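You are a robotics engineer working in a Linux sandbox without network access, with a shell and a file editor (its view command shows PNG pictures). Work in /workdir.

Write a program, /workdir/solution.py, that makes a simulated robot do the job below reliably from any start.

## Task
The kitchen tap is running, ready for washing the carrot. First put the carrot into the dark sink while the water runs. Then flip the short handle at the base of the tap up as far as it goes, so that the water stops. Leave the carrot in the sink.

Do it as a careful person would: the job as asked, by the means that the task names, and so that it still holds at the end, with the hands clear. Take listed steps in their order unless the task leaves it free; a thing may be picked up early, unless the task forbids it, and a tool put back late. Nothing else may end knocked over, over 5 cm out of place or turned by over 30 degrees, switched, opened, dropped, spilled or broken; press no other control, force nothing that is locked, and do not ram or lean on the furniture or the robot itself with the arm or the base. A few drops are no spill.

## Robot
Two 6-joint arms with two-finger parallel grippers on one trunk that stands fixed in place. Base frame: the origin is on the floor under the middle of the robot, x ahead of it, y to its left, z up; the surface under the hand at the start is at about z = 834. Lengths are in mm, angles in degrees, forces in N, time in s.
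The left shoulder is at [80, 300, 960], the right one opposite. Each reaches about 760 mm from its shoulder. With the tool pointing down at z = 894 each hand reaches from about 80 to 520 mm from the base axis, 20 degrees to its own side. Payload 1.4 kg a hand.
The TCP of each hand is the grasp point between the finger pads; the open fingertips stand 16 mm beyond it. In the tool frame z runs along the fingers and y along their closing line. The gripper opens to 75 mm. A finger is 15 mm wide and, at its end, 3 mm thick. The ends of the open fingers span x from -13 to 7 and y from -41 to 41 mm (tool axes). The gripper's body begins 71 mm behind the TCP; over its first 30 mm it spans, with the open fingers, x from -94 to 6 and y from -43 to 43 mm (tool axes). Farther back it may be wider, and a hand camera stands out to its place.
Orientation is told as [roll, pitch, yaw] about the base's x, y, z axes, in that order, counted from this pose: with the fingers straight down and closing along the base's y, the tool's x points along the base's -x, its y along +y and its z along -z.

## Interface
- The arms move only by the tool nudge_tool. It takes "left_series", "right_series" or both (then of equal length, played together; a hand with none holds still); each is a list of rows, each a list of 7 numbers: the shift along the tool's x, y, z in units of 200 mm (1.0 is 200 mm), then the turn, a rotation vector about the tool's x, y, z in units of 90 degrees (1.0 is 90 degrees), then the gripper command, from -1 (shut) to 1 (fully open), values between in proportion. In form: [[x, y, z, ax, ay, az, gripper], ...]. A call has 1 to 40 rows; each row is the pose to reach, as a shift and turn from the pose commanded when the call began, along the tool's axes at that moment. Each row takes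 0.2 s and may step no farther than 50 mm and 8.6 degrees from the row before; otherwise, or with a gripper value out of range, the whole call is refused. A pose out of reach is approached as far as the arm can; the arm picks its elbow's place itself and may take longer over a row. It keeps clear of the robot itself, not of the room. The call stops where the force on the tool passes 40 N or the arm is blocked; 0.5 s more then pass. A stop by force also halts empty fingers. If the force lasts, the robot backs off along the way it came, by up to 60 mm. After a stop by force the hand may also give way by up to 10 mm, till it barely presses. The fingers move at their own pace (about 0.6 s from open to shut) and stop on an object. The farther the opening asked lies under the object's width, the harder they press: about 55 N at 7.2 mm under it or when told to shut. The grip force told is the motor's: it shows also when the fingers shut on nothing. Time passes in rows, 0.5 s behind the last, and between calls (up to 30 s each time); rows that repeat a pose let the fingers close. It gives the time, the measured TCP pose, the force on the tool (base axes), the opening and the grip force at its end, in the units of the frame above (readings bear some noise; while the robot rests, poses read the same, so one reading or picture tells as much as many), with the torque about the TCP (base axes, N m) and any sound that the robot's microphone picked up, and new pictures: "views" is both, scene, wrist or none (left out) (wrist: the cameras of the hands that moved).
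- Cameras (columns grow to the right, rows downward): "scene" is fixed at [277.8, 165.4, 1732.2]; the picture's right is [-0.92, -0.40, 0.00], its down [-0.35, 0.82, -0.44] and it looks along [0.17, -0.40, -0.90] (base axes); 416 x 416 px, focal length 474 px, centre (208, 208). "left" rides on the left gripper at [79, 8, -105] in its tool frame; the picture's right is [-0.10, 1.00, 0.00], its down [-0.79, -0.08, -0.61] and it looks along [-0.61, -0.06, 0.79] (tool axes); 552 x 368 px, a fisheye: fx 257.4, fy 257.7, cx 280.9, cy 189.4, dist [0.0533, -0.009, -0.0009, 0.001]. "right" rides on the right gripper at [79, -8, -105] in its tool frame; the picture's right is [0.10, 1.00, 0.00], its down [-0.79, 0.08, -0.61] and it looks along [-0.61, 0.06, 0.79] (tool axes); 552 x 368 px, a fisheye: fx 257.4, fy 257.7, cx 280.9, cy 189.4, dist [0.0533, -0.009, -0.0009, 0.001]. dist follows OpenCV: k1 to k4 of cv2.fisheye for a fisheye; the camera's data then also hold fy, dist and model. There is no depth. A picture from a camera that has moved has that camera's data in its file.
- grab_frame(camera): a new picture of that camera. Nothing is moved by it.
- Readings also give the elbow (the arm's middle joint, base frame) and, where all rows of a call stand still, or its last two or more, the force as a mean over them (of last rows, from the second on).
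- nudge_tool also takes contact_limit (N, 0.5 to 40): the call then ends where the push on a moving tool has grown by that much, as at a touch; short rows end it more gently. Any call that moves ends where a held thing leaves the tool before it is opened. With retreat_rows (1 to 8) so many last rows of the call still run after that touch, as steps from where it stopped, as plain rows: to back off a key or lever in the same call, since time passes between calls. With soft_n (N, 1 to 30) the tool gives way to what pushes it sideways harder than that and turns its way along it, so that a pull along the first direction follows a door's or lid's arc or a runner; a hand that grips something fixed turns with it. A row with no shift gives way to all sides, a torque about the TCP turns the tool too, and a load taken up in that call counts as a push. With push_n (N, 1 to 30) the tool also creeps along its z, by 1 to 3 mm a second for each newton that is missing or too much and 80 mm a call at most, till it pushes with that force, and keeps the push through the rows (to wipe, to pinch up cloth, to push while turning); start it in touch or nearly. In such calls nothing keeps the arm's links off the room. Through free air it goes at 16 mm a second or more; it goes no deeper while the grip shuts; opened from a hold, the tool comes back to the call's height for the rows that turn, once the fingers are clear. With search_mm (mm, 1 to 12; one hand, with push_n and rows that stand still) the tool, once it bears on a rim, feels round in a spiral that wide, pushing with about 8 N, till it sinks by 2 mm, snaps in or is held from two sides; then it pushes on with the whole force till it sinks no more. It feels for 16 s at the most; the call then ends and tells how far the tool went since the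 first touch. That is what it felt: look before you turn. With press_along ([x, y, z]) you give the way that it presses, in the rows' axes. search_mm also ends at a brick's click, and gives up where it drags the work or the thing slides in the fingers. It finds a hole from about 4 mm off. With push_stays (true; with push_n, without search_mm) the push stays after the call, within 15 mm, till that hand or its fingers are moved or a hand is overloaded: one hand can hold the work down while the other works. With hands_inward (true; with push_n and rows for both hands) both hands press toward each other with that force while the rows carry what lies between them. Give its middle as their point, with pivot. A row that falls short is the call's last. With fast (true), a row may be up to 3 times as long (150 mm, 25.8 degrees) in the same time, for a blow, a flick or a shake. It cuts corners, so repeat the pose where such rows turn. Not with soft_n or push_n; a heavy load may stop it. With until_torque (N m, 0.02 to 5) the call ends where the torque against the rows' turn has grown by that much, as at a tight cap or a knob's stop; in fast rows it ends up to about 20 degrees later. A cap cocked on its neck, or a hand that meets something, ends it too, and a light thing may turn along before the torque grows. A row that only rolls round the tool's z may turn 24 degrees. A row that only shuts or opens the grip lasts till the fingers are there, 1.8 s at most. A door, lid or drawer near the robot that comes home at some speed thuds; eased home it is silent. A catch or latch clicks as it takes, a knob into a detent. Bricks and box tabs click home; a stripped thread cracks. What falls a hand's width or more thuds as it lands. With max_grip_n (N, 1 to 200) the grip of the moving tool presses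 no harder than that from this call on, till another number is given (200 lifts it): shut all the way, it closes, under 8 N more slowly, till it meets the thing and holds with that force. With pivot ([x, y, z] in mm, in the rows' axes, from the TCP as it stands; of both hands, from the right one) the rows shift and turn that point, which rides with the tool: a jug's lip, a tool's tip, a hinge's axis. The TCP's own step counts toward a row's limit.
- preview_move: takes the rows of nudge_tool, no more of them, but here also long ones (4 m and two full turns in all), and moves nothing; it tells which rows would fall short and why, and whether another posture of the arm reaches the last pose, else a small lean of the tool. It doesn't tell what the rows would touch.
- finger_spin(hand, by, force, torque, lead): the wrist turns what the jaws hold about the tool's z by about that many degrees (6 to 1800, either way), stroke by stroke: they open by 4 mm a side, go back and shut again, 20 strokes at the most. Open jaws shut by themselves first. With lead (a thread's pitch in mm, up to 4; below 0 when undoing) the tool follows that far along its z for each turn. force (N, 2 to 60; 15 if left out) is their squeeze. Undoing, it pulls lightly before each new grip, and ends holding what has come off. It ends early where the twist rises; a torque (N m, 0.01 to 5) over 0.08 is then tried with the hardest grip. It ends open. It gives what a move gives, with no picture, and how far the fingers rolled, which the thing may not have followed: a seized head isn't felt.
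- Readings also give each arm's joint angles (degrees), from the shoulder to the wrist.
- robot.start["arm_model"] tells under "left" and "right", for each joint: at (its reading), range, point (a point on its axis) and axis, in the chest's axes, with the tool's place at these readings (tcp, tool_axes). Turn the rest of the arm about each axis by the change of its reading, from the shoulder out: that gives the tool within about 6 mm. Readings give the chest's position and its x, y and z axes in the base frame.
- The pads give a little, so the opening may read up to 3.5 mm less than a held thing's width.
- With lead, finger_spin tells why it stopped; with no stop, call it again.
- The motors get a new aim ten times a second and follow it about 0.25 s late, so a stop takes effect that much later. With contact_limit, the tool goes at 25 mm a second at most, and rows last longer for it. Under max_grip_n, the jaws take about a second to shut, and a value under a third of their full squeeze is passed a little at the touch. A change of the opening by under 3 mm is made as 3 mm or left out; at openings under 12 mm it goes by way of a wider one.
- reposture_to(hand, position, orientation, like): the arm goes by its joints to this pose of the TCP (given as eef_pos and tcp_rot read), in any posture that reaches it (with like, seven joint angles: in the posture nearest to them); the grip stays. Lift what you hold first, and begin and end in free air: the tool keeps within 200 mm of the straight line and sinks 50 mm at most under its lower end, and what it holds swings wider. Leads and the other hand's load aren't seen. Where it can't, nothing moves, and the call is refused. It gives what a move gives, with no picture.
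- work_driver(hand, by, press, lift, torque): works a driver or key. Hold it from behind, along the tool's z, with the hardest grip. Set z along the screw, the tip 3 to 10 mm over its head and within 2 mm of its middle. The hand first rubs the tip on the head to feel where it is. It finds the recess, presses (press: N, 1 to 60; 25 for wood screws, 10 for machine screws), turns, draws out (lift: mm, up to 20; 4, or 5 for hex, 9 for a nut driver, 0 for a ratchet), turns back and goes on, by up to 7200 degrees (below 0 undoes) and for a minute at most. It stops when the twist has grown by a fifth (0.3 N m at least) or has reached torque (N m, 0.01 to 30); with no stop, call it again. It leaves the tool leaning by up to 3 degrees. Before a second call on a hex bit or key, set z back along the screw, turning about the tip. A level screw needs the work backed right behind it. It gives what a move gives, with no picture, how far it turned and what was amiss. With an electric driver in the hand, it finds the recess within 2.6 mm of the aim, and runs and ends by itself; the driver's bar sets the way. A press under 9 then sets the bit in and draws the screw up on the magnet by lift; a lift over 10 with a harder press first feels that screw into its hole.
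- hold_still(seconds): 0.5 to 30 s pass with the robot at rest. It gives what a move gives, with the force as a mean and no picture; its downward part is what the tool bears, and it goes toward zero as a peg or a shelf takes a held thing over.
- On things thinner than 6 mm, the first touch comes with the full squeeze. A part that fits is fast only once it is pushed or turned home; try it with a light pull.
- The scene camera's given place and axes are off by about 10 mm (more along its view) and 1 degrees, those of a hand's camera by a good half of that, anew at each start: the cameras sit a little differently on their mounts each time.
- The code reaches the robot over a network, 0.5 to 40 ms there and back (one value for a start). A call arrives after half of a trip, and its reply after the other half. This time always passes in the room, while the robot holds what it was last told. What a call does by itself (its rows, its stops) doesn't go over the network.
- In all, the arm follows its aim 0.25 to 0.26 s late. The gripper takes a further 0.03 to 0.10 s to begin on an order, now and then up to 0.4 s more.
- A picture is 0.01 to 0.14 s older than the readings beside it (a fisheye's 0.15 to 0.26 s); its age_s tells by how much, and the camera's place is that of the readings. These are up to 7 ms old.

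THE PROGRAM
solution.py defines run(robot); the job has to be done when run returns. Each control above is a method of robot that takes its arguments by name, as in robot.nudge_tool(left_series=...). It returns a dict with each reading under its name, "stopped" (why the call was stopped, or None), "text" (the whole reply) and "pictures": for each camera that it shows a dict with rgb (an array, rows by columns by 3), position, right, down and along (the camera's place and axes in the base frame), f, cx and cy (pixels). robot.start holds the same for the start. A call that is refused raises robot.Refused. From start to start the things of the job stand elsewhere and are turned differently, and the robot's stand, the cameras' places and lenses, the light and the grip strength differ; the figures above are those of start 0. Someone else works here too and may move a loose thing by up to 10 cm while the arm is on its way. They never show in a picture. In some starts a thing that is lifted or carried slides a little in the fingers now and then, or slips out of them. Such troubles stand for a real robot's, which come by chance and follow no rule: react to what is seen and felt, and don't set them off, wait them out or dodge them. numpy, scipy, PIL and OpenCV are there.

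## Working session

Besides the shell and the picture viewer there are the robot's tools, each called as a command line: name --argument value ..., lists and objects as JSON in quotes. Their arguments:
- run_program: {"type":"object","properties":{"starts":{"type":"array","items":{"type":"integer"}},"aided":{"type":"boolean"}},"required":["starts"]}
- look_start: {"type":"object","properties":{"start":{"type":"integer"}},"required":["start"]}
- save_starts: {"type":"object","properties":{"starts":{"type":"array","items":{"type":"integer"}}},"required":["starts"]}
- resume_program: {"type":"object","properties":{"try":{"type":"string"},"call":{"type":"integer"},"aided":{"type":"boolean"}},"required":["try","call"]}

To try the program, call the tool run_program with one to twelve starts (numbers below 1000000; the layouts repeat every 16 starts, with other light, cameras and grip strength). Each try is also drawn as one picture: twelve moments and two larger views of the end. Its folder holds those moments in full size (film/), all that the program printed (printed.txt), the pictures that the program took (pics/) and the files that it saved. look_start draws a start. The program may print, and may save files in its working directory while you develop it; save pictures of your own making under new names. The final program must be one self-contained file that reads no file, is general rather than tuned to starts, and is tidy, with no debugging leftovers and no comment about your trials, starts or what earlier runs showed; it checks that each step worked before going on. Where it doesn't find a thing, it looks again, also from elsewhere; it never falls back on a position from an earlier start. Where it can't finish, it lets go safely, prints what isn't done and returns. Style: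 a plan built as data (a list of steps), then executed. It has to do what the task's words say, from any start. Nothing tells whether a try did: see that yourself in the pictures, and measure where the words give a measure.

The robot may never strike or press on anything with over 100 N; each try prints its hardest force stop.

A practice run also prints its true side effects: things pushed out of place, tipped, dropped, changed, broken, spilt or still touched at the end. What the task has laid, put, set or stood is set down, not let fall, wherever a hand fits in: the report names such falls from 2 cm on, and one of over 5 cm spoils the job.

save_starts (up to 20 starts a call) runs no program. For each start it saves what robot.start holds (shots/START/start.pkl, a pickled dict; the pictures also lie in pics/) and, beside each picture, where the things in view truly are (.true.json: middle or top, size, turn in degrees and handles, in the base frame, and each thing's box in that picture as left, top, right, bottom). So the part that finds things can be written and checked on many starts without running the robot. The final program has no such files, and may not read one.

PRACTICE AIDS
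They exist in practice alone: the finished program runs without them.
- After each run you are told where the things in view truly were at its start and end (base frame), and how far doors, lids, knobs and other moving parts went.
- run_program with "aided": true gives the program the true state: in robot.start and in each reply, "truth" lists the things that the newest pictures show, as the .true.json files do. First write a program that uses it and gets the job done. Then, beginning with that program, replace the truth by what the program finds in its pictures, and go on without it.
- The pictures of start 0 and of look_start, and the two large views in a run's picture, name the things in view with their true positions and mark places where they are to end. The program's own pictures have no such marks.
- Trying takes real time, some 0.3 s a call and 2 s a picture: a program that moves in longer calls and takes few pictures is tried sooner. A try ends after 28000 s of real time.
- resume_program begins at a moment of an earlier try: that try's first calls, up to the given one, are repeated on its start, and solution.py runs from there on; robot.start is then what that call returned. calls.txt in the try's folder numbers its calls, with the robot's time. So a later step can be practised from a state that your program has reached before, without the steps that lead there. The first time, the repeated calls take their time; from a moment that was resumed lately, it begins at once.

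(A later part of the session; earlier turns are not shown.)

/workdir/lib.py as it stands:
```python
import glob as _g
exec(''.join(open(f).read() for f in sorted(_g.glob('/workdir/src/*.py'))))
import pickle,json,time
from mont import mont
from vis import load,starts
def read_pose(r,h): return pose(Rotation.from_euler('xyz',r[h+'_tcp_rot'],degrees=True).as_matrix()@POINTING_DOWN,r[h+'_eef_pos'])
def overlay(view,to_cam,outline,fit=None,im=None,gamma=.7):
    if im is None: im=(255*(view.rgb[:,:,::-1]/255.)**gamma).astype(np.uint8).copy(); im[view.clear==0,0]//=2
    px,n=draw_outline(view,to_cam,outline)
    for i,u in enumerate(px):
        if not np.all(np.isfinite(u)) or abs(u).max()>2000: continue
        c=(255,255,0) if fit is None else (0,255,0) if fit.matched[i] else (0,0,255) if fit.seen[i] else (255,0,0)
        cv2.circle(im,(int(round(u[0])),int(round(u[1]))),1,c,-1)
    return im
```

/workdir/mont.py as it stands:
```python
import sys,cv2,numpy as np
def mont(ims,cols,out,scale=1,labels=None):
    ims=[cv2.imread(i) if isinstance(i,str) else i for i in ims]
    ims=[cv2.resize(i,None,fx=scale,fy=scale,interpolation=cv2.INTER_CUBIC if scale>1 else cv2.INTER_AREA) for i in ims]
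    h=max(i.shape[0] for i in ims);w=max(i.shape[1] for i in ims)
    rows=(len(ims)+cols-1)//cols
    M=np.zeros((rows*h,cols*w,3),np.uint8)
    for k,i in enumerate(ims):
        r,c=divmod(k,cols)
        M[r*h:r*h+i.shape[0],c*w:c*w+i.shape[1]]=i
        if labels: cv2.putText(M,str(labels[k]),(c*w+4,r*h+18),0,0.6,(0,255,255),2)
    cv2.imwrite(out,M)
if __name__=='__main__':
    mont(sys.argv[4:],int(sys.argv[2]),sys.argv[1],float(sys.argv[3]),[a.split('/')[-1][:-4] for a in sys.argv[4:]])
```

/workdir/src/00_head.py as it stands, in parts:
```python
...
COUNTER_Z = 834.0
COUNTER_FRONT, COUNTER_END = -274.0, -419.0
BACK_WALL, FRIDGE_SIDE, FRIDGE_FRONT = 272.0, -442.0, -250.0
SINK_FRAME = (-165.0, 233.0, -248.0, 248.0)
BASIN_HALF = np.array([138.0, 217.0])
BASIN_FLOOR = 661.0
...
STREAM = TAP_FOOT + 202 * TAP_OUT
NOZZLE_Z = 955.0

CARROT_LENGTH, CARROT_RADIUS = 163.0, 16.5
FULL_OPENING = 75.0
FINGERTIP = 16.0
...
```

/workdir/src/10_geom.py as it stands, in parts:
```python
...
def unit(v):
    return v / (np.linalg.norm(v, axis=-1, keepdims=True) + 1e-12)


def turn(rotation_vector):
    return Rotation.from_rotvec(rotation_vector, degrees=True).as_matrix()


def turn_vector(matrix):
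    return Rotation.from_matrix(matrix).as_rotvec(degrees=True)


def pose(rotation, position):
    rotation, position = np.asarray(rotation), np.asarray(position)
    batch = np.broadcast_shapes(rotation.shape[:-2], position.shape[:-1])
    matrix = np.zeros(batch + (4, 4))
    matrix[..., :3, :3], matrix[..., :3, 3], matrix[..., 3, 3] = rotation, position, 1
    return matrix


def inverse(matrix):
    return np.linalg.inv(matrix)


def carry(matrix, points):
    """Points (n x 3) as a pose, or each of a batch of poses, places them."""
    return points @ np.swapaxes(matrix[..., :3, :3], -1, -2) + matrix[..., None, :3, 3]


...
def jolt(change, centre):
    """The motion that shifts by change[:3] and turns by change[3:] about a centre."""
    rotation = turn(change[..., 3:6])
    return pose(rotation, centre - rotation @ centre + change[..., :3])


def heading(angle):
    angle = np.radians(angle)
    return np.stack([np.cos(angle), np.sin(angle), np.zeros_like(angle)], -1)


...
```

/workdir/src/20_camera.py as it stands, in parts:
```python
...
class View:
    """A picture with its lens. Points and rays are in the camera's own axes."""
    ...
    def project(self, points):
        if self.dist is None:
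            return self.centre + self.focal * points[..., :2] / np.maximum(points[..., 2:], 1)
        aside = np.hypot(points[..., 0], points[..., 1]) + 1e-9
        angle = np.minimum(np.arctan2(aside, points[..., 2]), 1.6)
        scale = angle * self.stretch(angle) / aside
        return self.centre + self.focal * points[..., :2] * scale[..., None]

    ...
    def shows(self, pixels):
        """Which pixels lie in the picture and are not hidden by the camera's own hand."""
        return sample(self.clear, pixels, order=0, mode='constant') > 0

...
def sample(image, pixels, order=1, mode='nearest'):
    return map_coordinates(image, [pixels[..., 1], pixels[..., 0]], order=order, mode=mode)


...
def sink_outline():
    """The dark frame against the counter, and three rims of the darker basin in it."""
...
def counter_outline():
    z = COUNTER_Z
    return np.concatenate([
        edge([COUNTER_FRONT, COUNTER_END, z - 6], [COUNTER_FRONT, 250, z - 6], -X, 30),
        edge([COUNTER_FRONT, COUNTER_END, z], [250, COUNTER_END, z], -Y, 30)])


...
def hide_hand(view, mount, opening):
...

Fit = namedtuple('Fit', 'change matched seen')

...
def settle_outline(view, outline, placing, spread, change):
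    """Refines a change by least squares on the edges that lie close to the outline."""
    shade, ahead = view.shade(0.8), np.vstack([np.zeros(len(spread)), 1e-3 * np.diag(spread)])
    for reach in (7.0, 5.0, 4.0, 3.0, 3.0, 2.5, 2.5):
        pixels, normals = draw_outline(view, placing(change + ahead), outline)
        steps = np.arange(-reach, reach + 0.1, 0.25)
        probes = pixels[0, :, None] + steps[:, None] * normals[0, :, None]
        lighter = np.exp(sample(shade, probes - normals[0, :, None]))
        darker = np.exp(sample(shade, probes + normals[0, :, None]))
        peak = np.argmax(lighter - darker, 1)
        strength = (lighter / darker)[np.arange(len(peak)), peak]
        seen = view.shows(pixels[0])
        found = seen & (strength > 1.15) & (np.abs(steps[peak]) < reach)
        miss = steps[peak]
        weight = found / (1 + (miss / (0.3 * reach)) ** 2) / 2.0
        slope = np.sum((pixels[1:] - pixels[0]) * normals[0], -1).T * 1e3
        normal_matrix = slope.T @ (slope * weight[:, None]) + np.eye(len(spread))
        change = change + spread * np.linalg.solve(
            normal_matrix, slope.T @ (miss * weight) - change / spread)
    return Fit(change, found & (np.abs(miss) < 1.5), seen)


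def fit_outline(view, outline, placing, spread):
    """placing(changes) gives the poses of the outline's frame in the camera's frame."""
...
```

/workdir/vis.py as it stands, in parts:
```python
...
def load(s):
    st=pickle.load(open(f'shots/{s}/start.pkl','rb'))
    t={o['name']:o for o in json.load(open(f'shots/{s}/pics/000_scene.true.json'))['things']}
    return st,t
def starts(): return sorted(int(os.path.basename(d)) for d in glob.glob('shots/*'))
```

```bash
cd /workdir; python3 - <<'E'
p='src/10_geom.py'; s=open(p).read()
s=s.rstrip('\n')+'''


def minimise(cost, guesses, spread, rounds=7, keep=30, children=16):
    """Evolves a batch of guesses; gives the best one and its cost. cost takes a batch."""
    random, spread = np.random.default_rng(0), np.asarray(spread, float)
    for scale in np.geomspace(0.5, 0.03, rounds):
        best = guesses[np.argsort(cost(guesses))[:keep]]
        count = len(best) * children // 2
        like_the_best = random.normal(size=(count, len(best))) @ (best - best.mean(0))
        steps = np.concatenate([0.7 * like_the_best / np.sqrt(len(best)),
                                scale * spread * random.normal(size=(count, len(spread)))])
        guesses = np.concatenate([best, np.tile(best, (children, 1)) + steps])
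    costs = cost(guesses)
    return guesses[np.argmin(costs)], costs.min()


def scattered(count, centre, reach):
    """Guesses spread evenly over centre +- reach."""
    return centre + np.random.default_rng(1).uniform(-1, 1, (count, len(reach))) * reach


'''
open(p,'w').write(s)
p='src/20_camera.py'; s=open(p).read()
s=s.replace("Fit = namedtuple('Fit', 'change matched seen')","Fit = namedtuple('Fit', 'change certainty matched seen')")
s=s.replace("return Fit(change, found","return Fit(change, normal_matrix, found")
open(p,'w').write(s)
p='src/00_head.py'; s=open(p).read()
s=s.replace("CARROT_LENGTH, CARROT_RADIUS = 163.0, 16.5\n","""# The carrot's radius along its axis, from its centre of mass toward the thick end.
CARROT_ALONG = np.array([-102.0, -82.0, -57.0, -27.0, 3.0, 41.0])
CARROT_RADIUS = np.array([2.0, 6.0, 9.0, 12.0, 14.5, 16.0])
CARROT_HEIGHT, CARROT_SLOPE = 14.3, 4.0        # of its axis, when it lies on a flat surface

""")
open(p,'w').write(s)
E
cat > src/30_find.py <<'E'
# ---------------------------------------------------------------- finding things

def rough_sink(view):
    """The kitchen frame at which a top view of the counter best shows the sink's dark frame."""
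    cell, (front, back, right, left) = 6.0, SINK_FRAME
    x, y = np.meshgrid(np.arange(-150, 1300, cell), np.arange(-900, 900, cell), indexing='ij')
    ground = np.stack([x, y, np.full_like(x, COUNTER_Z)], -1)
    pixels = view.project(carry(inverse(view.pose), ground.reshape(-1, 3))).reshape(x.shape + (2,))
    shade = sample(view.shade(1.5), pixels)
    lightness = np.tanh(2 * (shade - np.median(view.shade(1.5)))) * view.shows(pixels)
    u, v = np.meshgrid(*[np.arange(-66, 67) * cell] * 2, indexing='ij')
    options = []
    for yaw in np.arange(-40.0, 41.0, 2.5):
        local = np.stack([u, v, 0 * u], -1) @ turn(yaw * Z)
        outside = np.maximum.reduce([front - local[..., 0], local[..., 0] - back,
                                     right - local[..., 1], local[..., 1] - left])
        pattern = np.sign(outside) * (np.abs(outside) < 40) - 0.15 * (outside <= -40)
        score = cv2.filter2D(lightness.astype(np.float32), -1, pattern.astype(np.float32),
                             borderType=cv2.BORDER_CONSTANT)
        at = np.unravel_index(score.argmax(), score.shape)
        options.append((score[at], yaw, x[at], y[at]))
    _, yaw, x, y = max(options)
    return pose(turn(yaw * Z), [x, y, 0.0])


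def find_kitchen(view):
    """The kitchen frame in the base frame from a scene picture, or None."""
    rough = rough_sink(view)

    def kitchen(change):
        return rough @ pose(turn(change[..., 2:3] * Z), change[..., :3] * [1, 1, 0])

    def placing(change):
        return inverse(jolt(change[..., 3:], view.pose[:3, 3]) @ view.pose) @ kitchen(change)

    outline = np.concatenate([sink_outline(), counter_outline()])
    fit = fit_outline(view, outline, placing, [25, 25, 3, 8, 8, 10, 0.55, 0.55, 0.55])
    sides = fit.matched[:144].reshape(4, -1).sum(1)
    return kitchen(fit.change) if np.sort(sides)[1] >= 6 and sides.sum() >= 55 else None


def orange_pixels(view):
    rgb = cv2.GaussianBlur(view.rgb.astype(np.float32), (0, 0), 0.7) + 4
    neutral = rgb[(view.grey > 50) & (view.rgb.max(2) < 250)]
    red, green, blue = np.moveaxis(rgb / np.median(neutral / neutral[:, 1:2], 0), -1, 0)
    return (red > 1.36 * green) & (green > 1.06 * blue) & (red - blue > 24) & (view.clear > 0)


def carrot_mismatch(view, camera, orange, around):
    """A cost for carrots (centres, axes): 0 if they cover just the orange pixels near a blob."""
    rows, columns = np.nonzero(around & (view.clear > 0))
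    pick = np.random.default_rng(0).permutation(len(rows))[:1500]
    rows, columns = rows[pick], columns[pick]
    rays = view.rays(np.stack([columns, rows], -1).astype(float)) @ camera[:3, :3].T
    is_orange = orange[rows, columns].astype(float)

    def mismatch(centres, axes):
        to_eye = camera[:3, 3] - centres
        slant, depth = axes @ rays.T, to_eye @ rays.T
        ahead = np.sum(to_eye * axes, -1, keepdims=True)
        along = np.clip((ahead - depth * slant) / (1.001 - slant ** 2), *CARROT_ALONG[[0, -1]])
        square = (np.sum(to_eye ** 2, -1, keepdims=True) - 2 * along * ahead + along ** 2
                  - (depth - along * slant) ** 2)
        inside = np.interp(along, CARROT_ALONG, CARROT_RADIUS) - np.sqrt(np.maximum(square, 0))
        covered = np.clip(0.5 + inside / 2, 0, 1)
        hit = covered @ is_orange
        return 1 - hit / (is_orange.sum() + 0.5 * (covered.sum(-1) - hit) + 1e-6)

    return mismatch


def widened(blob, margin):
    return cv2.distanceTransform((~blob).astype(np.uint8), cv2.DIST_L2, 3) < margin


def lying_axis(yaw):
    slope = np.radians(CARROT_SLOPE)
    return heading(yaw) * np.cos(slope) + Z * np.sin(slope)


def over_basin(point, margin=0.0):
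    return bool(np.all(np.abs(point[:2]) < BASIN_HALF + margin))


Carrot = namedtuple('Carrot', 'centre yaw mismatch share')


def find_carrot(view, camera):
    """The carrot on the counter or in the basin, or None. camera: its pose in the kitchen.

    share tells how much of the carrot's length the picture shows.
    """
    orange, eye, found = orange_pixels(view), camera[:3, 3], []
    count, labels, stats, middles = cv2.connectedComponentsWithStats(orange.astype(np.uint8))
    for label in sorted(range(1, count), key=lambda k: -stats[k, cv2.CC_STAT_AREA])[:6]:
        ray = camera[:3, :3] @ view.rays(middles[label])
        if ray[2] > -0.1:
            continue
        for surface in (COUNTER_Z, BASIN_FLOOR):
            distance = (surface + CARROT_HEIGHT - eye[2]) / ray[2]
            spot = eye + distance * ray
            if surface == BASIN_FLOOR:
                possible = over_basin(spot, 15)
            else:
                possible = (not over_basin(spot, -40) and COUNTER_FRONT - 40 < spot[0] < BACK_WALL
                            and FRIDGE_SIDE - 15 < spot[1] < 400)
            pixel_size = distance / view.focal[0]
            if not possible or distance < 0 or stats[label, cv2.CC_STAT_AREA] * pixel_size ** 2 < 250:
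                continue
            mismatch = carrot_mismatch(view, camera, orange, widened(labels == label, 60 / pixel_size))

            def centres(guess):
                return spot + guess[..., :3] * [1, 1, 0] + guess[..., 3:] * heading(guess[..., 2])

            best, cost = minimise(lambda g: mismatch(centres(g), lying_axis(g[:, 2])),
                                  scattered(900, [0, 0, 0, 20], [8, 8, 180, 65]), [8, 8, 20, 25],
                                  keep=16, children=12)
            axis = centres(best) + np.linspace(-100, 50, 16)[:, None] * lying_axis(best[2])
            share = np.mean(sample(orange.astype(np.uint8), view.project(carry(inverse(camera), axis)),
                                   order=0, mode='constant'))
            if cost < 0.35 and share > 0.25:
                found.append(Carrot(centres(best), (best[2] + 180) % 360 - 180, cost, share))
    return min(found, key=lambda carrot: carrot.mismatch - 0.3 * carrot.share, default=None)


def find_held_carrot(view, mount, expected):
    """The carrot's frame (x toward its thick end) in the tool frame, or None if it is not held."""
    orange = orange_pixels(view)
    line = np.linspace(-100, 50, 40)[:, None] * X
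    pixels = view.project(carry(inverse(mount) @ expected, line))
    around = np.zeros(orange.shape, np.uint8)
    cv2.polylines(around, [np.round(pixels).astype(np.int32)], False, 1, 160)
    if np.sum(orange & (around > 0)) < 500:
        return None
    mismatch = carrot_mismatch(view, mount, orange, around > 0)
    spread = np.array([30.0, 3.0, 8.0, 30.0, 5.0])

    def placed(change):
        motion = np.concatenate([change[..., :3], 0 * change[..., :1], change[..., 3:]], -1)
        return jolt(motion, np.zeros(3)) @ expected

    def cost(change):
        frames = placed(change)
        return mismatch(frames[:, :3, 3], frames[:, :3, 0]) + 0.01 * np.sum((change / spread) ** 2, 1)

    best, miss = minimise(cost, scattered(600, 0, spread), spread, keep=16, children=12)
    return placed(best) if miss < 0.35 else None


def stream_brightness(view, camera):
    """How much lighter than its surroundings the line under the nozzle is, or None if unseen."""
    heights = np.linspace(690, NOZZLE_Z - 25, 40)
    line = STREAM + heights[:, None] * Z
    across = unit(np.cross(Z, STREAM - camera[:3, 3]))
    sweep = line[:, None] + np.arange(-24, 24.1, 1.5)[:, None] * across
    pixels = view.project(carry(inverse(camera), sweep.reshape(-1, 3))).reshape(len(line), -1, 2)
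    seen = view.shows(pixels).all(1)
    if seen.sum() < 12:
        return None
    shade = sample(view.shade(0.8), pixels[seen])
    ridge = shade[:, 6:-6] - np.maximum(shade[:, :-12], shade[:, 12:])
    return float(np.median(ridge.max(1)))


E
cat > t1.py <<'E'
from lib import *
np.set_printoptions(suppress=True,linewidth=200)
E=[]
for s in starts():
    st,t=load(s); v=View(st['pictures']['scene']); t0=time.time(); K=find_kitchen(v); t1=time.time()
    if K is None: print(s,'FAIL',rough_sink(v)[:2,3],t['sink']['top']); continue
    e=np.r_[K[:2,3]-t['sink']['top'][:2],turn_vector(K[:3,:3])[2]]; E.append(e)
    out=[]
    Kt=pose(np.eye(3),[*t['sink']['top'][:2],0]); ct=np.array(t['carrot']['centre'])-Kt[:3,3]+27*heading(t['carrot']['yaw'])
    for cam,KK in (('scene',K),('right',Kt)):
        w=View(st['pictures'][cam])
        if cam!='scene': hide_hand(w,inverse(read_pose(st,cam))@w.pose,75)
        c=find_carrot(w,inverse(KK)@w.pose)
        out.append(None if c is None else f'{(c.centre-ct).round()[:2]} {(c.yaw-t["carrot"]["yaw"]+180)%360-180:.0f} m{c.mismatch:.2f} s{c.share:.2f}')
    print(s,e.round(1),round(t1-t0,1),out,stream_brightness(v,inverse(K)@v.pose).__round__(2))
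print(np.std(E,0),np.abs(E).max(0))
E
python3 t1.py
```

```text
0 [-15.9   3.9  -0.2] 1.5 [None, '[-4. -9.] -1 m0.17 s0.81'] 0.66
1 [ 3.2  6.6 -0. ] 1.7 [None, '[-4. -7.] 1 m0.06 s0.75'] 0.51
2 [-7.7  2.  -0.4] 1.7 [None, '[-2. -5.] -3 m0.22 s0.31'] 0.42
3 [-4.8 22.6  0.5] 1.7 [None, '[1. 2.] -1 m0.31 s0.31'] 0.65
4 [ 1.7 22.5  0.6] 1.7 ['[ 9. -0.] -2 m0.12 s0.88', None] 0.21
5 [5.9 6.1 1.2] 1.7 ['[ 9. -5.] -2 m0.11 s1.00', '[ 64. 152.] 3 m0.10 s0.62'] 0.43
6 [-13.7  -5.6  -0.6] 1.7 ['[-9.  0.] -1 m0.05 s1.00', None] 0.73
7 [7.3 6.2 0.6] 1.4 ['[ 59. -15.] -170 m0.35 s0.38', '[-13.   4.] -2 m0.06 s0.44'] 0.45
8 [-10.6   7.6  -0.3] 1.7 ['[-2.  8.] -1 m0.07 s1.00', None] 0.16
9 [ 4.1 -4.2  0.8] 1.8 ['[ 1. -3.] -0 m0.10 s1.00', None] 0.1
10 [5.1 2.9 0.5] 1.7 [None, '[-4. -4.] -0 m0.06 s0.50'] 0.4
11 [-7.9  0.3 -0.1] 1.8 [None, '[-9.  0.] -9 m0.05 s0.94'] 0.26
12 [-7.2  5.8  0.6] 1.7 ['[12. -1.] -2 m0.10 s1.00', '[-17.  16.] 3 m0.05 s0.44'] 0.48
13 [ -4.  -10.3  -0. ] 1.6 ['[ -0. -10.] -2 m0.09 s1.00', None] 0.48
14 [ 2.1 -3.2 -0.1] 1.6 ['[  4. -20.] -1 m0.08 s0.94', None] 0.35
15 [-3.   4.5 -0.1] 1.6 [None, '[-8. 12.] 1 m0.07 s1.00'] 0.58
16 [-3.6  1.3 -0.1] 1.6 [None, '[ 1. -2.] 2 m0.13 s0.75'] 0.57
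17 [-8.2 -5.9 -0.2] 1.7 [None, '[-10.  -2.] 1 m0.05 s0.62'] 0.54
18 [ 7.9 -0.1 -0.6] 1.7 ['[-37.  35.] 176 m0.29 s0.56', '[ 4. 12.] -2 m0.09 s0.75'] 0.82
19 [ 5.5 -0.1 -2.2] 1.7 [None, '[-4.  6.] -1 m0.19 s0.69'] 0.65
20 [-4.6  7.8  0.4] 1.5 ['[14. -7.] -4 m0.22 s0.50', None] 0.67
21 [17.6 -6.3  0.7] 1.6 ['[12. -8.] -1 m0.23 s0.81', '[ -3. -10.] 3 m0.03 s0.44'] 0.67
22 [-14.3  -6.8  -0.2] 1.6 ['[ 9. -9.] -1 m0.06 s1.00', None] 0.66
23 [ -5.7 -11.4   0.8] 1.5 ['[10. -6.] 4 m0.20 s0.69', '[-7. -3.] -1 m0.04 s0.44'] 0.3
24 [-8.8  1.6 -0.4] 1.5 ['[ 1. -5.] -2 m0.07 s1.00', None] 0.63
25 [-0.8  3.4 -0.5] 1.7 ['[16.  9.] -1 m0.06 s1.00', None] 0.3
26 [-6.3 13.7 -0.3] 1.7 ['[ 12. -17.] -5 m0.28 s0.88', '[-2.  4.] 1 m0.06 s0.75'] 0.99
27 [-26.   -0.4   1.1] 1.6 [None, '[-4.  3.] -6 m0.08 s0.94'] 0.25
28 [-19.7  -4.4   0.9] 1.7 ['[ 5. -1.] -1 m0.20 s0.75', '[-8. 14.] 3 m0.06 s0.44'] 0.5
29 [3.8 3.1 0.5] 1.6 ['[1. 0.] -2 m0.13 s1.00', None] 0.51
30 [-2.  12.7 -0.1] 1.6 ['[ 3. -3.] 0 m0.11 s0.81', None] 0.67
31 [-6.9 14.   0.3] 1.8 [None, '[-2.  3.] 1 m0.08 s0.94'] 0.3
32 [ 6.  -6.8 -0.3] 1.7 [None, '[-12.  -2.] 0 m0.05 s0.94'] 0.36
33 [-3.3  5.3  0.1] 1.5 ['[  1. -10.] -1 m0.24 s0.75', '[ 2. -4.] -0 m0.09 s0.69'] 0.65
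34 [-19.4   7.6   0.1] 1.6 [None, '[-15.  -1.] -2 m0.04 s0.75'] 0.58
35 [0.9 4.7 0.6] 1.6 ['[-25.  25.] -1 m0.23 s0.69', '[-2.  8.] -0 m0.14 s0.69'] 0.75
36 [-17.1   4.    0.2] 1.7 ['[ -8. -12.] -3 m0.10 s0.81', '[ -7. -19.] -6 m0.04 s0.38'] 0.46
37 [-17.1  -8.3  -0.1] 1.7 ['[ 4. -4.] -1 m0.12 s0.94', '[ 59. 154.] 7 m0.12 s0.62'] 0.58
38 [-12.7  -1.9  -0. ] 1.8 ['[-3. -3.] -0 m0.06 s1.00', None] 0.63
39 [12.1 -2.   1. ] 1.6 ['[-6. -5.] 0 m0.24 s0.44', '[-8.  3.] -2 m0.05 s0.38'] 0.09
40 [  2.7 -10.   -0.6] 1.6 ['[ 6. -3.] -1 m0.06 s1.00', None] 0.68
41 [ 9.9 13.6  0.3] 1.7 ['[ 43. -19.] -2 m0.11 s0.81', None] 0.55
42 [-9.8  3.6 -0.1] 1.7 [None, '[-1.  3.] -2 m0.05 s0.69'] 0.62
43 [-11.1   3.8   0.1] 1.6 ['[-4. -3.] -1 m0.21 s0.81', '[-12.  -5.] -7 m0.05 s0.88'] 0.56
44 [-8.1  5.1  0. ] 1.6 ['[13. -5.] -2 m0.21 s0.88', '[ 9. 13.] 4 m0.06 s0.31'] 0.48
45 [-6.   6.8  0.2] 1.5 ['[ 3. 11.] -3 m0.10 s1.00', None] 0.47
46 [-2.9 -4.4  0.1] 1.6 ['[8. 5.] -0 m0.10 s0.75', None] 0.77
47 [ 6.2 12.7  0.6] 1.6 [None, '[-9. -2.] 1 m0.06 s1.00'] 0.64
48 [-9.6 -1.1 -0.6] 1.7 [None, '[ 1. 10.] -3 m0.16 s0.81'] 0.41
49 [ -9.1 -12.5   0.9] 1.8 [None, '[-5.  6.] -0 m0.05 s0.62'] 0.12
50 [-12.3   8.2   0.5] 1.8 [None, '[-1.  4.] -2 m0.15 s0.44'] 0.66
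51 [-8.6 -7.  -0.3] 1.7 ['[7. 2.] -2 m0.21 s0.75', '[-2.  7.] -0 m0.26 s0.56'] 0.5
52 [-6.7 12.2 -0.2] 1.6 ['[ 9. 16.] -1 m0.11 s0.69', '[ 1. -7.] -8 m0.06 s0.38'] 0.63
53 [-14.6  -3.1   0.6] 1.5 ['[11.  9.] -2 m0.06 s1.00', '[-9.  4.] 3 m0.03 s0.38'] 0.32
54 [-2.7 17.1  0.5] 1.8 ['[ 17. -11.] -2 m0.10 s1.00', None] 0.45
55 [ 8.4  1.3 -1.1] 1.8 ['[  3. -10.] 4 m0.22 s0.69', '[-11.  -4.] -3 m0.04 s0.50'] 0.26
[8.85377223 7.95211467 0.58247136] [25.95729909 22.63476944  2.1728411 ]
```

```bash
cd /workdir && ls && cat src/00_head.py src/10_geom.py src/20_camera.py
```

```text
an1.py
an2.py
an3.py
an4.py
an5.py
an6.py
base.py
fit.py
lib.py
mont.py
pics
runs
shots
solution.py
src
start0
t1.py
tab.py
tab2.py
tmp
vis.py
"""Put the carrot into the sink, then shut the tap by lifting its lever.

Lengths are in mm, angles in degrees. Poses are 4 x 4 matrices. The kitchen
frame has its origin on the floor under the middle of the basin, x toward the
back wall and z up; where it lies for the robot is found in the pictures.
"""
from collections import namedtuple

import cv2
import numpy as np
from scipy.ndimage import map_coordinates
from scipy.spatial.transform import Rotation

X, Y, Z = np.eye(3)

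# The shape of the sink unit, in the kitchen frame.
COUNTER_Z = 834.0
COUNTER_FRONT, COUNTER_END = -274.0, -419.0
BACK_WALL, FRIDGE_SIDE, FRIDGE_FRONT = 272.0, -442.0, -250.0
SINK_FRAME = (-165.0, 233.0, -248.0, 248.0)
BASIN_HALF = np.array([138.0, 217.0])
BASIN_FLOOR = 661.0
PLUG = np.array([76.0, -168.0, 676.0])
TAP_FOOT = np.array([191.5, -6.8, 0.0])
TAP_OUT = np.array([-0.696, -0.718, 0.0])      # the way that spout and lever point
LEVER_AXIS = np.cross(Z, TAP_OUT)
LEVER_PIVOT = TAP_FOOT + 27 * TAP_OUT + 881 * Z
LEVER_LENGTH, LEVER_RADIUS = 94.5, 9.5
LEVER_TRAVEL = 35.0
STREAM = TAP_FOOT + 202 * TAP_OUT
NOZZLE_Z = 955.0

# The carrot's radius along its axis, from its centre of mass toward the thick end.
CARROT_ALONG = np.array([-102.0, -82.0, -57.0, -27.0, 3.0, 41.0])
CARROT_RADIUS = np.array([2.0, 6.0, 9.0, 12.0, 14.5, 16.0])
CARROT_HEIGHT, CARROT_SLOPE = 14.3, 4.0        # of its axis, when it lies on a flat surface

FULL_OPENING = 75.0
FINGERTIP = 16.0


class Trouble(Exception):
    """A step could not be done."""


# ---------------------------------------------------------------- geometry

def unit(v):
    return v / (np.linalg.norm(v, axis=-1, keepdims=True) + 1e-12)


def turn(rotation_vector):
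    return Rotation.from_rotvec(rotation_vector, degrees=True).as_matrix()


def turn_vector(matrix):
    return Rotation.from_matrix(matrix).as_rotvec(degrees=True)


def pose(rotation, position):
    rotation, position = np.asarray(rotation), np.asarray(position)
    batch = np.broadcast_shapes(rotation.shape[:-2], position.shape[:-1])
    matrix = np.zeros(batch + (4, 4))
    matrix[..., :3, :3], matrix[..., :3, 3], matrix[..., 3, 3] = rotation, position, 1
    return matrix


def inverse(matrix):
    return np.linalg.inv(matrix)


def carry(matrix, points):
    """Points (n x 3) as a pose, or each of a batch of poses, places them."""
    return points @ np.swapaxes(matrix[..., :3, :3], -1, -2) + matrix[..., None, :3, 3]


def shifted(matrix, shift):
    return pose(matrix[..., :3, :3], matrix[..., :3, 3] + shift)


def jolt(change, centre):
    """The motion that shifts by change[:3] and turns by change[3:] about a centre."""
    rotation = turn(change[..., 3:6])
    return pose(rotation, centre - rotation @ centre + change[..., :3])


def heading(angle):
    angle = np.radians(angle)
    return np.stack([np.cos(angle), np.sin(angle), np.zeros_like(angle)], -1)


POINTING_DOWN = np.diag([-1.0, 1.0, -1.0])


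def aimed(azimuth, tilt, roll=0.0):
    """Tool axes: tilted from straight down toward an azimuth, then rolled."""
    angles = np.stack(np.broadcast_arrays(azimuth, -np.asarray(tilt), roll), -1)
    return Rotation.from_euler('ZYZ', angles, degrees=True).as_matrix() @ POINTING_DOWN


def minimise(cost, guesses, spread, rounds=7, keep=30, children=16):
    """Evolves a batch of guesses; gives the best one and its cost. cost takes a batch."""
    random, spread = np.random.default_rng(0), np.asarray(spread, float)
    for scale in np.geomspace(0.5, 0.03, rounds):
        best = guesses[np.argsort(cost(guesses))[:keep]]
        count = len(best) * children // 2
        like_the_best = random.normal(size=(count, len(best))) @ (best - best.mean(0))
        steps = np.concatenate([0.7 * like_the_best / np.sqrt(len(best)),
                                scale * spread * random.normal(size=(count, len(spread)))])
        guesses = np.concatenate([best, np.tile(best, (children, 1)) + steps])
    costs = cost(guesses)
    return guesses[np.argmin(costs)], costs.min()


def scattered(count, centre, reach):
    """Guesses spread evenly over centre +- reach."""
    return centre + np.random.default_rng(1).uniform(-1, 1, (count, len(reach))) * reach


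# ---------------------------------------------------------------- pictures

class View:
    """A picture with its lens. Points and rays are in the camera's own axes."""

    def __init__(self, picture):
        self.rgb = np.asarray(picture['rgb'])
        self.height, self.width = self.rgb.shape[:2]
        self.focal = np.array([picture['f'], picture.get('fy', picture['f'])])
        self.centre = np.array([picture['cx'], picture['cy']])
        self.dist = picture['dist'] if picture.get('model') == 'fisheye' else None
        axes = np.array([picture['right'], picture['down'], picture['along']]).T
        self.pose = pose(Rotation.from_matrix(axes).as_matrix(), picture['position'])
        self.grey = self.rgb.mean(2).astype(np.float32)
        self.clear = np.ones((self.height, self.width), np.uint8)
        if self.dist is not None:
            rows, columns = np.mgrid[:self.height, :self.width]
            self.clear[np.hypot(columns - self.centre[0], rows - self.centre[1]) > 280] = 0

    def stretch(self, angle):
        square, k = angle * angle, self.dist
        return 1 + square * (k[0] + square * (k[1] + square * (k[2] + square * k[3])))

    def project(self, points):
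        if self.dist is None:
            return self.centre + self.focal * points[..., :2] / np.maximum(points[..., 2:], 1)
        aside = np.hypot(points[..., 0], points[..., 1]) + 1e-9
        angle = np.minimum(np.arctan2(aside, points[..., 2]), 1.6)
        scale = angle * self.stretch(angle) / aside
        return self.centre + self.focal * points[..., :2] * scale[..., None]

    def rays(self, pixels):
        flat = (pixels - self.centre) / self.focal
        if self.dist is None:
            return unit(np.concatenate([flat, np.ones_like(flat[..., :1])], -1))
        radius = np.linalg.norm(flat, axis=-1, keepdims=True) + 1e-9
        angle = radius
        for _ in range(8):
            angle = radius / self.stretch(angle)
        return np.concatenate([np.sin(angle) * flat / radius, np.cos(angle)], -1)

    def shade(self, blur):
        """Brightness on a log scale, so that edges count alike in any light."""
        return np.log(cv2.GaussianBlur(self.grey, (0, 0), blur) + 20)

    def shows(self, pixels):
        """Which pixels lie in the picture and are not hidden by the camera's own hand."""
        return sample(self.clear, pixels, order=0, mode='constant') > 0

    def hide(self, points, margin):
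        """Marks the convex body with these corners as blocking the view."""
        pairs = points[:, None, None] + np.linspace(0, 1, 6)[:, None] * (
            points[None, :, None] - points[:, None, None])
        hull = cv2.convexHull(np.round(self.project(pairs.reshape(-1, 3))).astype(np.int32))
        cv2.fillConvexPoly(self.clear, hull, 0)
        cv2.polylines(self.clear, [hull], True, 0, 2 * margin + 1)


def sample(image, pixels, order=1, mode='nearest'):
    return map_coordinates(image, [pixels[..., 1], pixels[..., 0]], order=order, mode=mode)


# An outline is an n x 3 x 3 array: for each point on an edge, the point itself,
# a point beside it along the edge, and a point beside it on the darker side.

def edge(start, end, darker, count):
    start, end = np.asarray(start, float), np.asarray(end, float)
    points = start + (np.arange(count)[:, None] + 0.5) / count * (end - start)
    return np.stack([points, points + unit(end - start), points + unit(np.asarray(darker))], 1)


def rod_outline(start, end, radius, eye, count):
    """The two sides of a dark rod as they are seen from the eye."""
    axis = unit(end - start)
    to_eye = eye - start - axis * np.dot(eye - start, axis)
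    inward = radius / max(np.linalg.norm(to_eye), 1.01 * radius)
    across = np.cross(axis, unit(to_eye)) * np.sqrt(1 - inward ** 2)
    normals = [inward * unit(to_eye) + side * across for side in (-1, 1)]
    return np.concatenate([edge(start + radius * n, end + radius * n, -n, count) for n in normals])


def sink_outline():
    """The dark frame against the counter, and three rims of the darker basin in it."""
    front, back, right, left = SINK_FRAME
    depth, width = BASIN_HALF
    z = COUNTER_Z + 1
    return np.concatenate([
        edge([front, right, z], [front, left, z], X, 36),
        edge([back, right, z], [back, left, z], -X, 36),
        edge([front, right, z], [back, right, z], Y, 36),
        edge([front, left, z], [back, left, z], -Y, 36),
        edge([-depth, 30 - width, z - 1], [-depth, width - 30, z - 1], X, 20),
        edge([30 - depth, -width, z - 1], [depth - 30, -width, z - 1], Y, 12),
        edge([30 - depth, width, z - 1], [depth - 30, width, z - 1], -Y, 12)])


def counter_outline():
    z = COUNTER_Z
    return np.concatenate([
        edge([COUNTER_FRONT, COUNTER_END, z - 6], [COUNTER_FRONT, 250, z - 6], -X, 30),
        edge([COUNTER_FRONT, COUNTER_END, z], [250, COUNTER_END, z], -Y, 30)])


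def lever_direction(lift):
    """Along the lever, when it is lifted by this angle from its lowest place."""
    angle = np.radians(lift + 3.3)
    return TAP_OUT * np.cos(angle) + Z * np.sin(angle)


def lever_outline(lift, eye):
    along = lever_direction(lift)
    tip = LEVER_PIVOT + LEVER_LENGTH * along
    across = unit(np.cross(along, eye - tip))
    bulge = np.cross(across, along) * -np.sign(np.dot(eye - tip, along))
    rim = [tip + LEVER_RADIUS * (np.sin(a) * across + np.cos(a) * bulge) for a in (-0.7, 0, 0.7)]
    return np.concatenate([
        rod_outline(LEVER_PIVOT + 48 * along, tip - 3 * along, LEVER_RADIUS, eye, 12),
        rod_outline(LEVER_PIVOT + 12 * along, LEVER_PIVOT + 34 * along, 15.0, eye, 6),
        edge(rim[0], rim[1], -along, 3), edge(rim[1], rim[2], -along, 3)])


def tap_outline(eye):
    return np.concatenate([
        rod_outline(TAP_FOOT + 845 * Z, TAP_FOOT + 928 * Z, 22.2, eye, 14),
        rod_outline(TAP_FOOT + 945 * Z, TAP_FOOT + 1040 * Z, 10.8, eye, 10)])


def finger_outline(opening):
    """The fingers' ends against a lighter ground, in the tool frame."""
    profile = [(14, 2.5), (2, 4.5), (-12, 7.1), (-26, 13.3), (-40, 18.6)]
    edges = []
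    for side in (-1, 1):
        pad = side * opening / 2
        back = [[7, pad + side * thickness, z] for z, thickness in profile]
        edges += [edge(a, b, -side * Y, 6) for a, b in zip(back, back[1:])]
        edges.append(edge([7, pad + side * 0.6, 16], [7, pad + side * 1.8, 16], -Z, 4))
        edges.append(edge([4, pad, 15.5], [-4, pad, 14.5], side * Y, 4))
        edges.append(edge([-8, pad, 11], [-26, pad, -1], side * Y, 8))
    return np.concatenate(edges)


def hide_hand(view, mount, opening):
    to_camera = inverse(mount)
    for side in (-1, 1):
        corners = [[x, side * (opening / 2 + y), z]
                   for z, thickness, xs in ((16, 3, (7, -7)), (-20, 10, (7, -45)), (-55, 24, (7, -94)))
                   for y in (0, thickness) for x in xs]
        view.hide(carry(to_camera, np.array(corners, float)), 4)
    body = [[x, y, z] for x in (7, -94) for y in (-62, 62) for z in (-53, -90)]
    view.hide(carry(to_camera, np.array(body, float)), 4)


def draw_outline(view, to_camera, outline):
    """Pixels of an outline, and there the unit steps toward the darker side."""
    drawn = view.project(carry(to_camera, outline.reshape(-1, 3)))
    drawn = drawn.reshape(drawn.shape[:-2] + (-1, 3, 2))
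    pixels, along, inside = drawn[..., 0, :], drawn[..., 1, :], drawn[..., 2, :]
    normals = unit((along - pixels)[..., ::-1] * [1, -1])
    return pixels, normals * np.sign(np.sum(normals * (inside - pixels), -1, keepdims=True))


def contrast(view, shade, pixels, normals, step):
    """By how much the picture darkens across each edge point, from 0 to 1."""
    drop = sample(shade, pixels - step * normals) - sample(shade, pixels + step * normals)
    return np.tanh(drop / 0.6) * view.shows(pixels)


Fit = namedtuple('Fit', 'change certainty matched seen')


def search_outline(view, outline, placing, spread, widest_blur, random):
    """The rough change, within about three spreads, that lays an outline on the picture."""
    changes = random.normal(size=(2500, len(spread))) * 1.2
    for blur in np.geomspace(widest_blur, 1.2, 7):
        pixels, normals = draw_outline(view, placing(changes * spread), outline[::2])
        scores = contrast(view, view.shade(blur), pixels, normals, 1.3 * blur).sum(1)
        best = changes[np.argsort(0.15 * np.sum(changes ** 2, 1) - scores)[:30]]
        scatter = np.cov(best.T) * 0.6 + 1e-3 * np.eye(len(spread))
        steps = random.multivariate_normal(np.zeros(len(spread)), scatter, 600)
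        changes = np.concatenate([best, np.repeat(best, 20, 0) + steps])
    return changes[0] * spread


def settle_outline(view, outline, placing, spread, change):
    """Refines a change by least squares on the edges that lie close to the outline."""
    shade, ahead = view.shade(0.8), np.vstack([np.zeros(len(spread)), 1e-3 * np.diag(spread)])
    for reach in (7.0, 5.0, 4.0, 3.0, 3.0, 2.5, 2.5):
        pixels, normals = draw_outline(view, placing(change + ahead), outline)
        steps = np.arange(-reach, reach + 0.1, 0.25)
        probes = pixels[0, :, None] + steps[:, None] * normals[0, :, None]
        lighter = np.exp(sample(shade, probes - normals[0, :, None]))
        darker = np.exp(sample(shade, probes + normals[0, :, None]))
        peak = np.argmax(lighter - darker, 1)
        strength = (lighter / darker)[np.arange(len(peak)), peak]
        seen = view.shows(pixels[0])
        found = seen & (strength > 1.15) & (np.abs(steps[peak]) < reach)
        miss = steps[peak]
        weight = found / (1 + (miss / (0.3 * reach)) ** 2) / 2.0
        slope = np.sum((pixels[1:] - pixels[0]) * normals[0], -1).T * 1e3
        normal_matrix = slope.T @ (slope * weight[:, None]) + np.eye(len(spread))
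        change = change + spread * np.linalg.solve(
            normal_matrix, slope.T @ (miss * weight) - change / spread)
    return Fit(change, normal_matrix, found & (np.abs(miss) < 1.5), seen)


def fit_outline(view, outline, placing, spread):
    """placing(changes) gives the poses of the outline's frame in the camera's frame."""
    spread, random = np.asarray(spread, float), np.random.default_rng(0)
    guesses = [search_outline(view, outline, placing, spread, blur, random) for blur in (9, 6, 4, 3, 2.5)]
    fits = [settle_outline(view, outline, placing, spread, guess) for guess in [0 * spread] + guesses]
    return max(fits, key=lambda fit: fit.matched.sum() - 0.4 * np.sum((fit.change / spread) ** 2))
```

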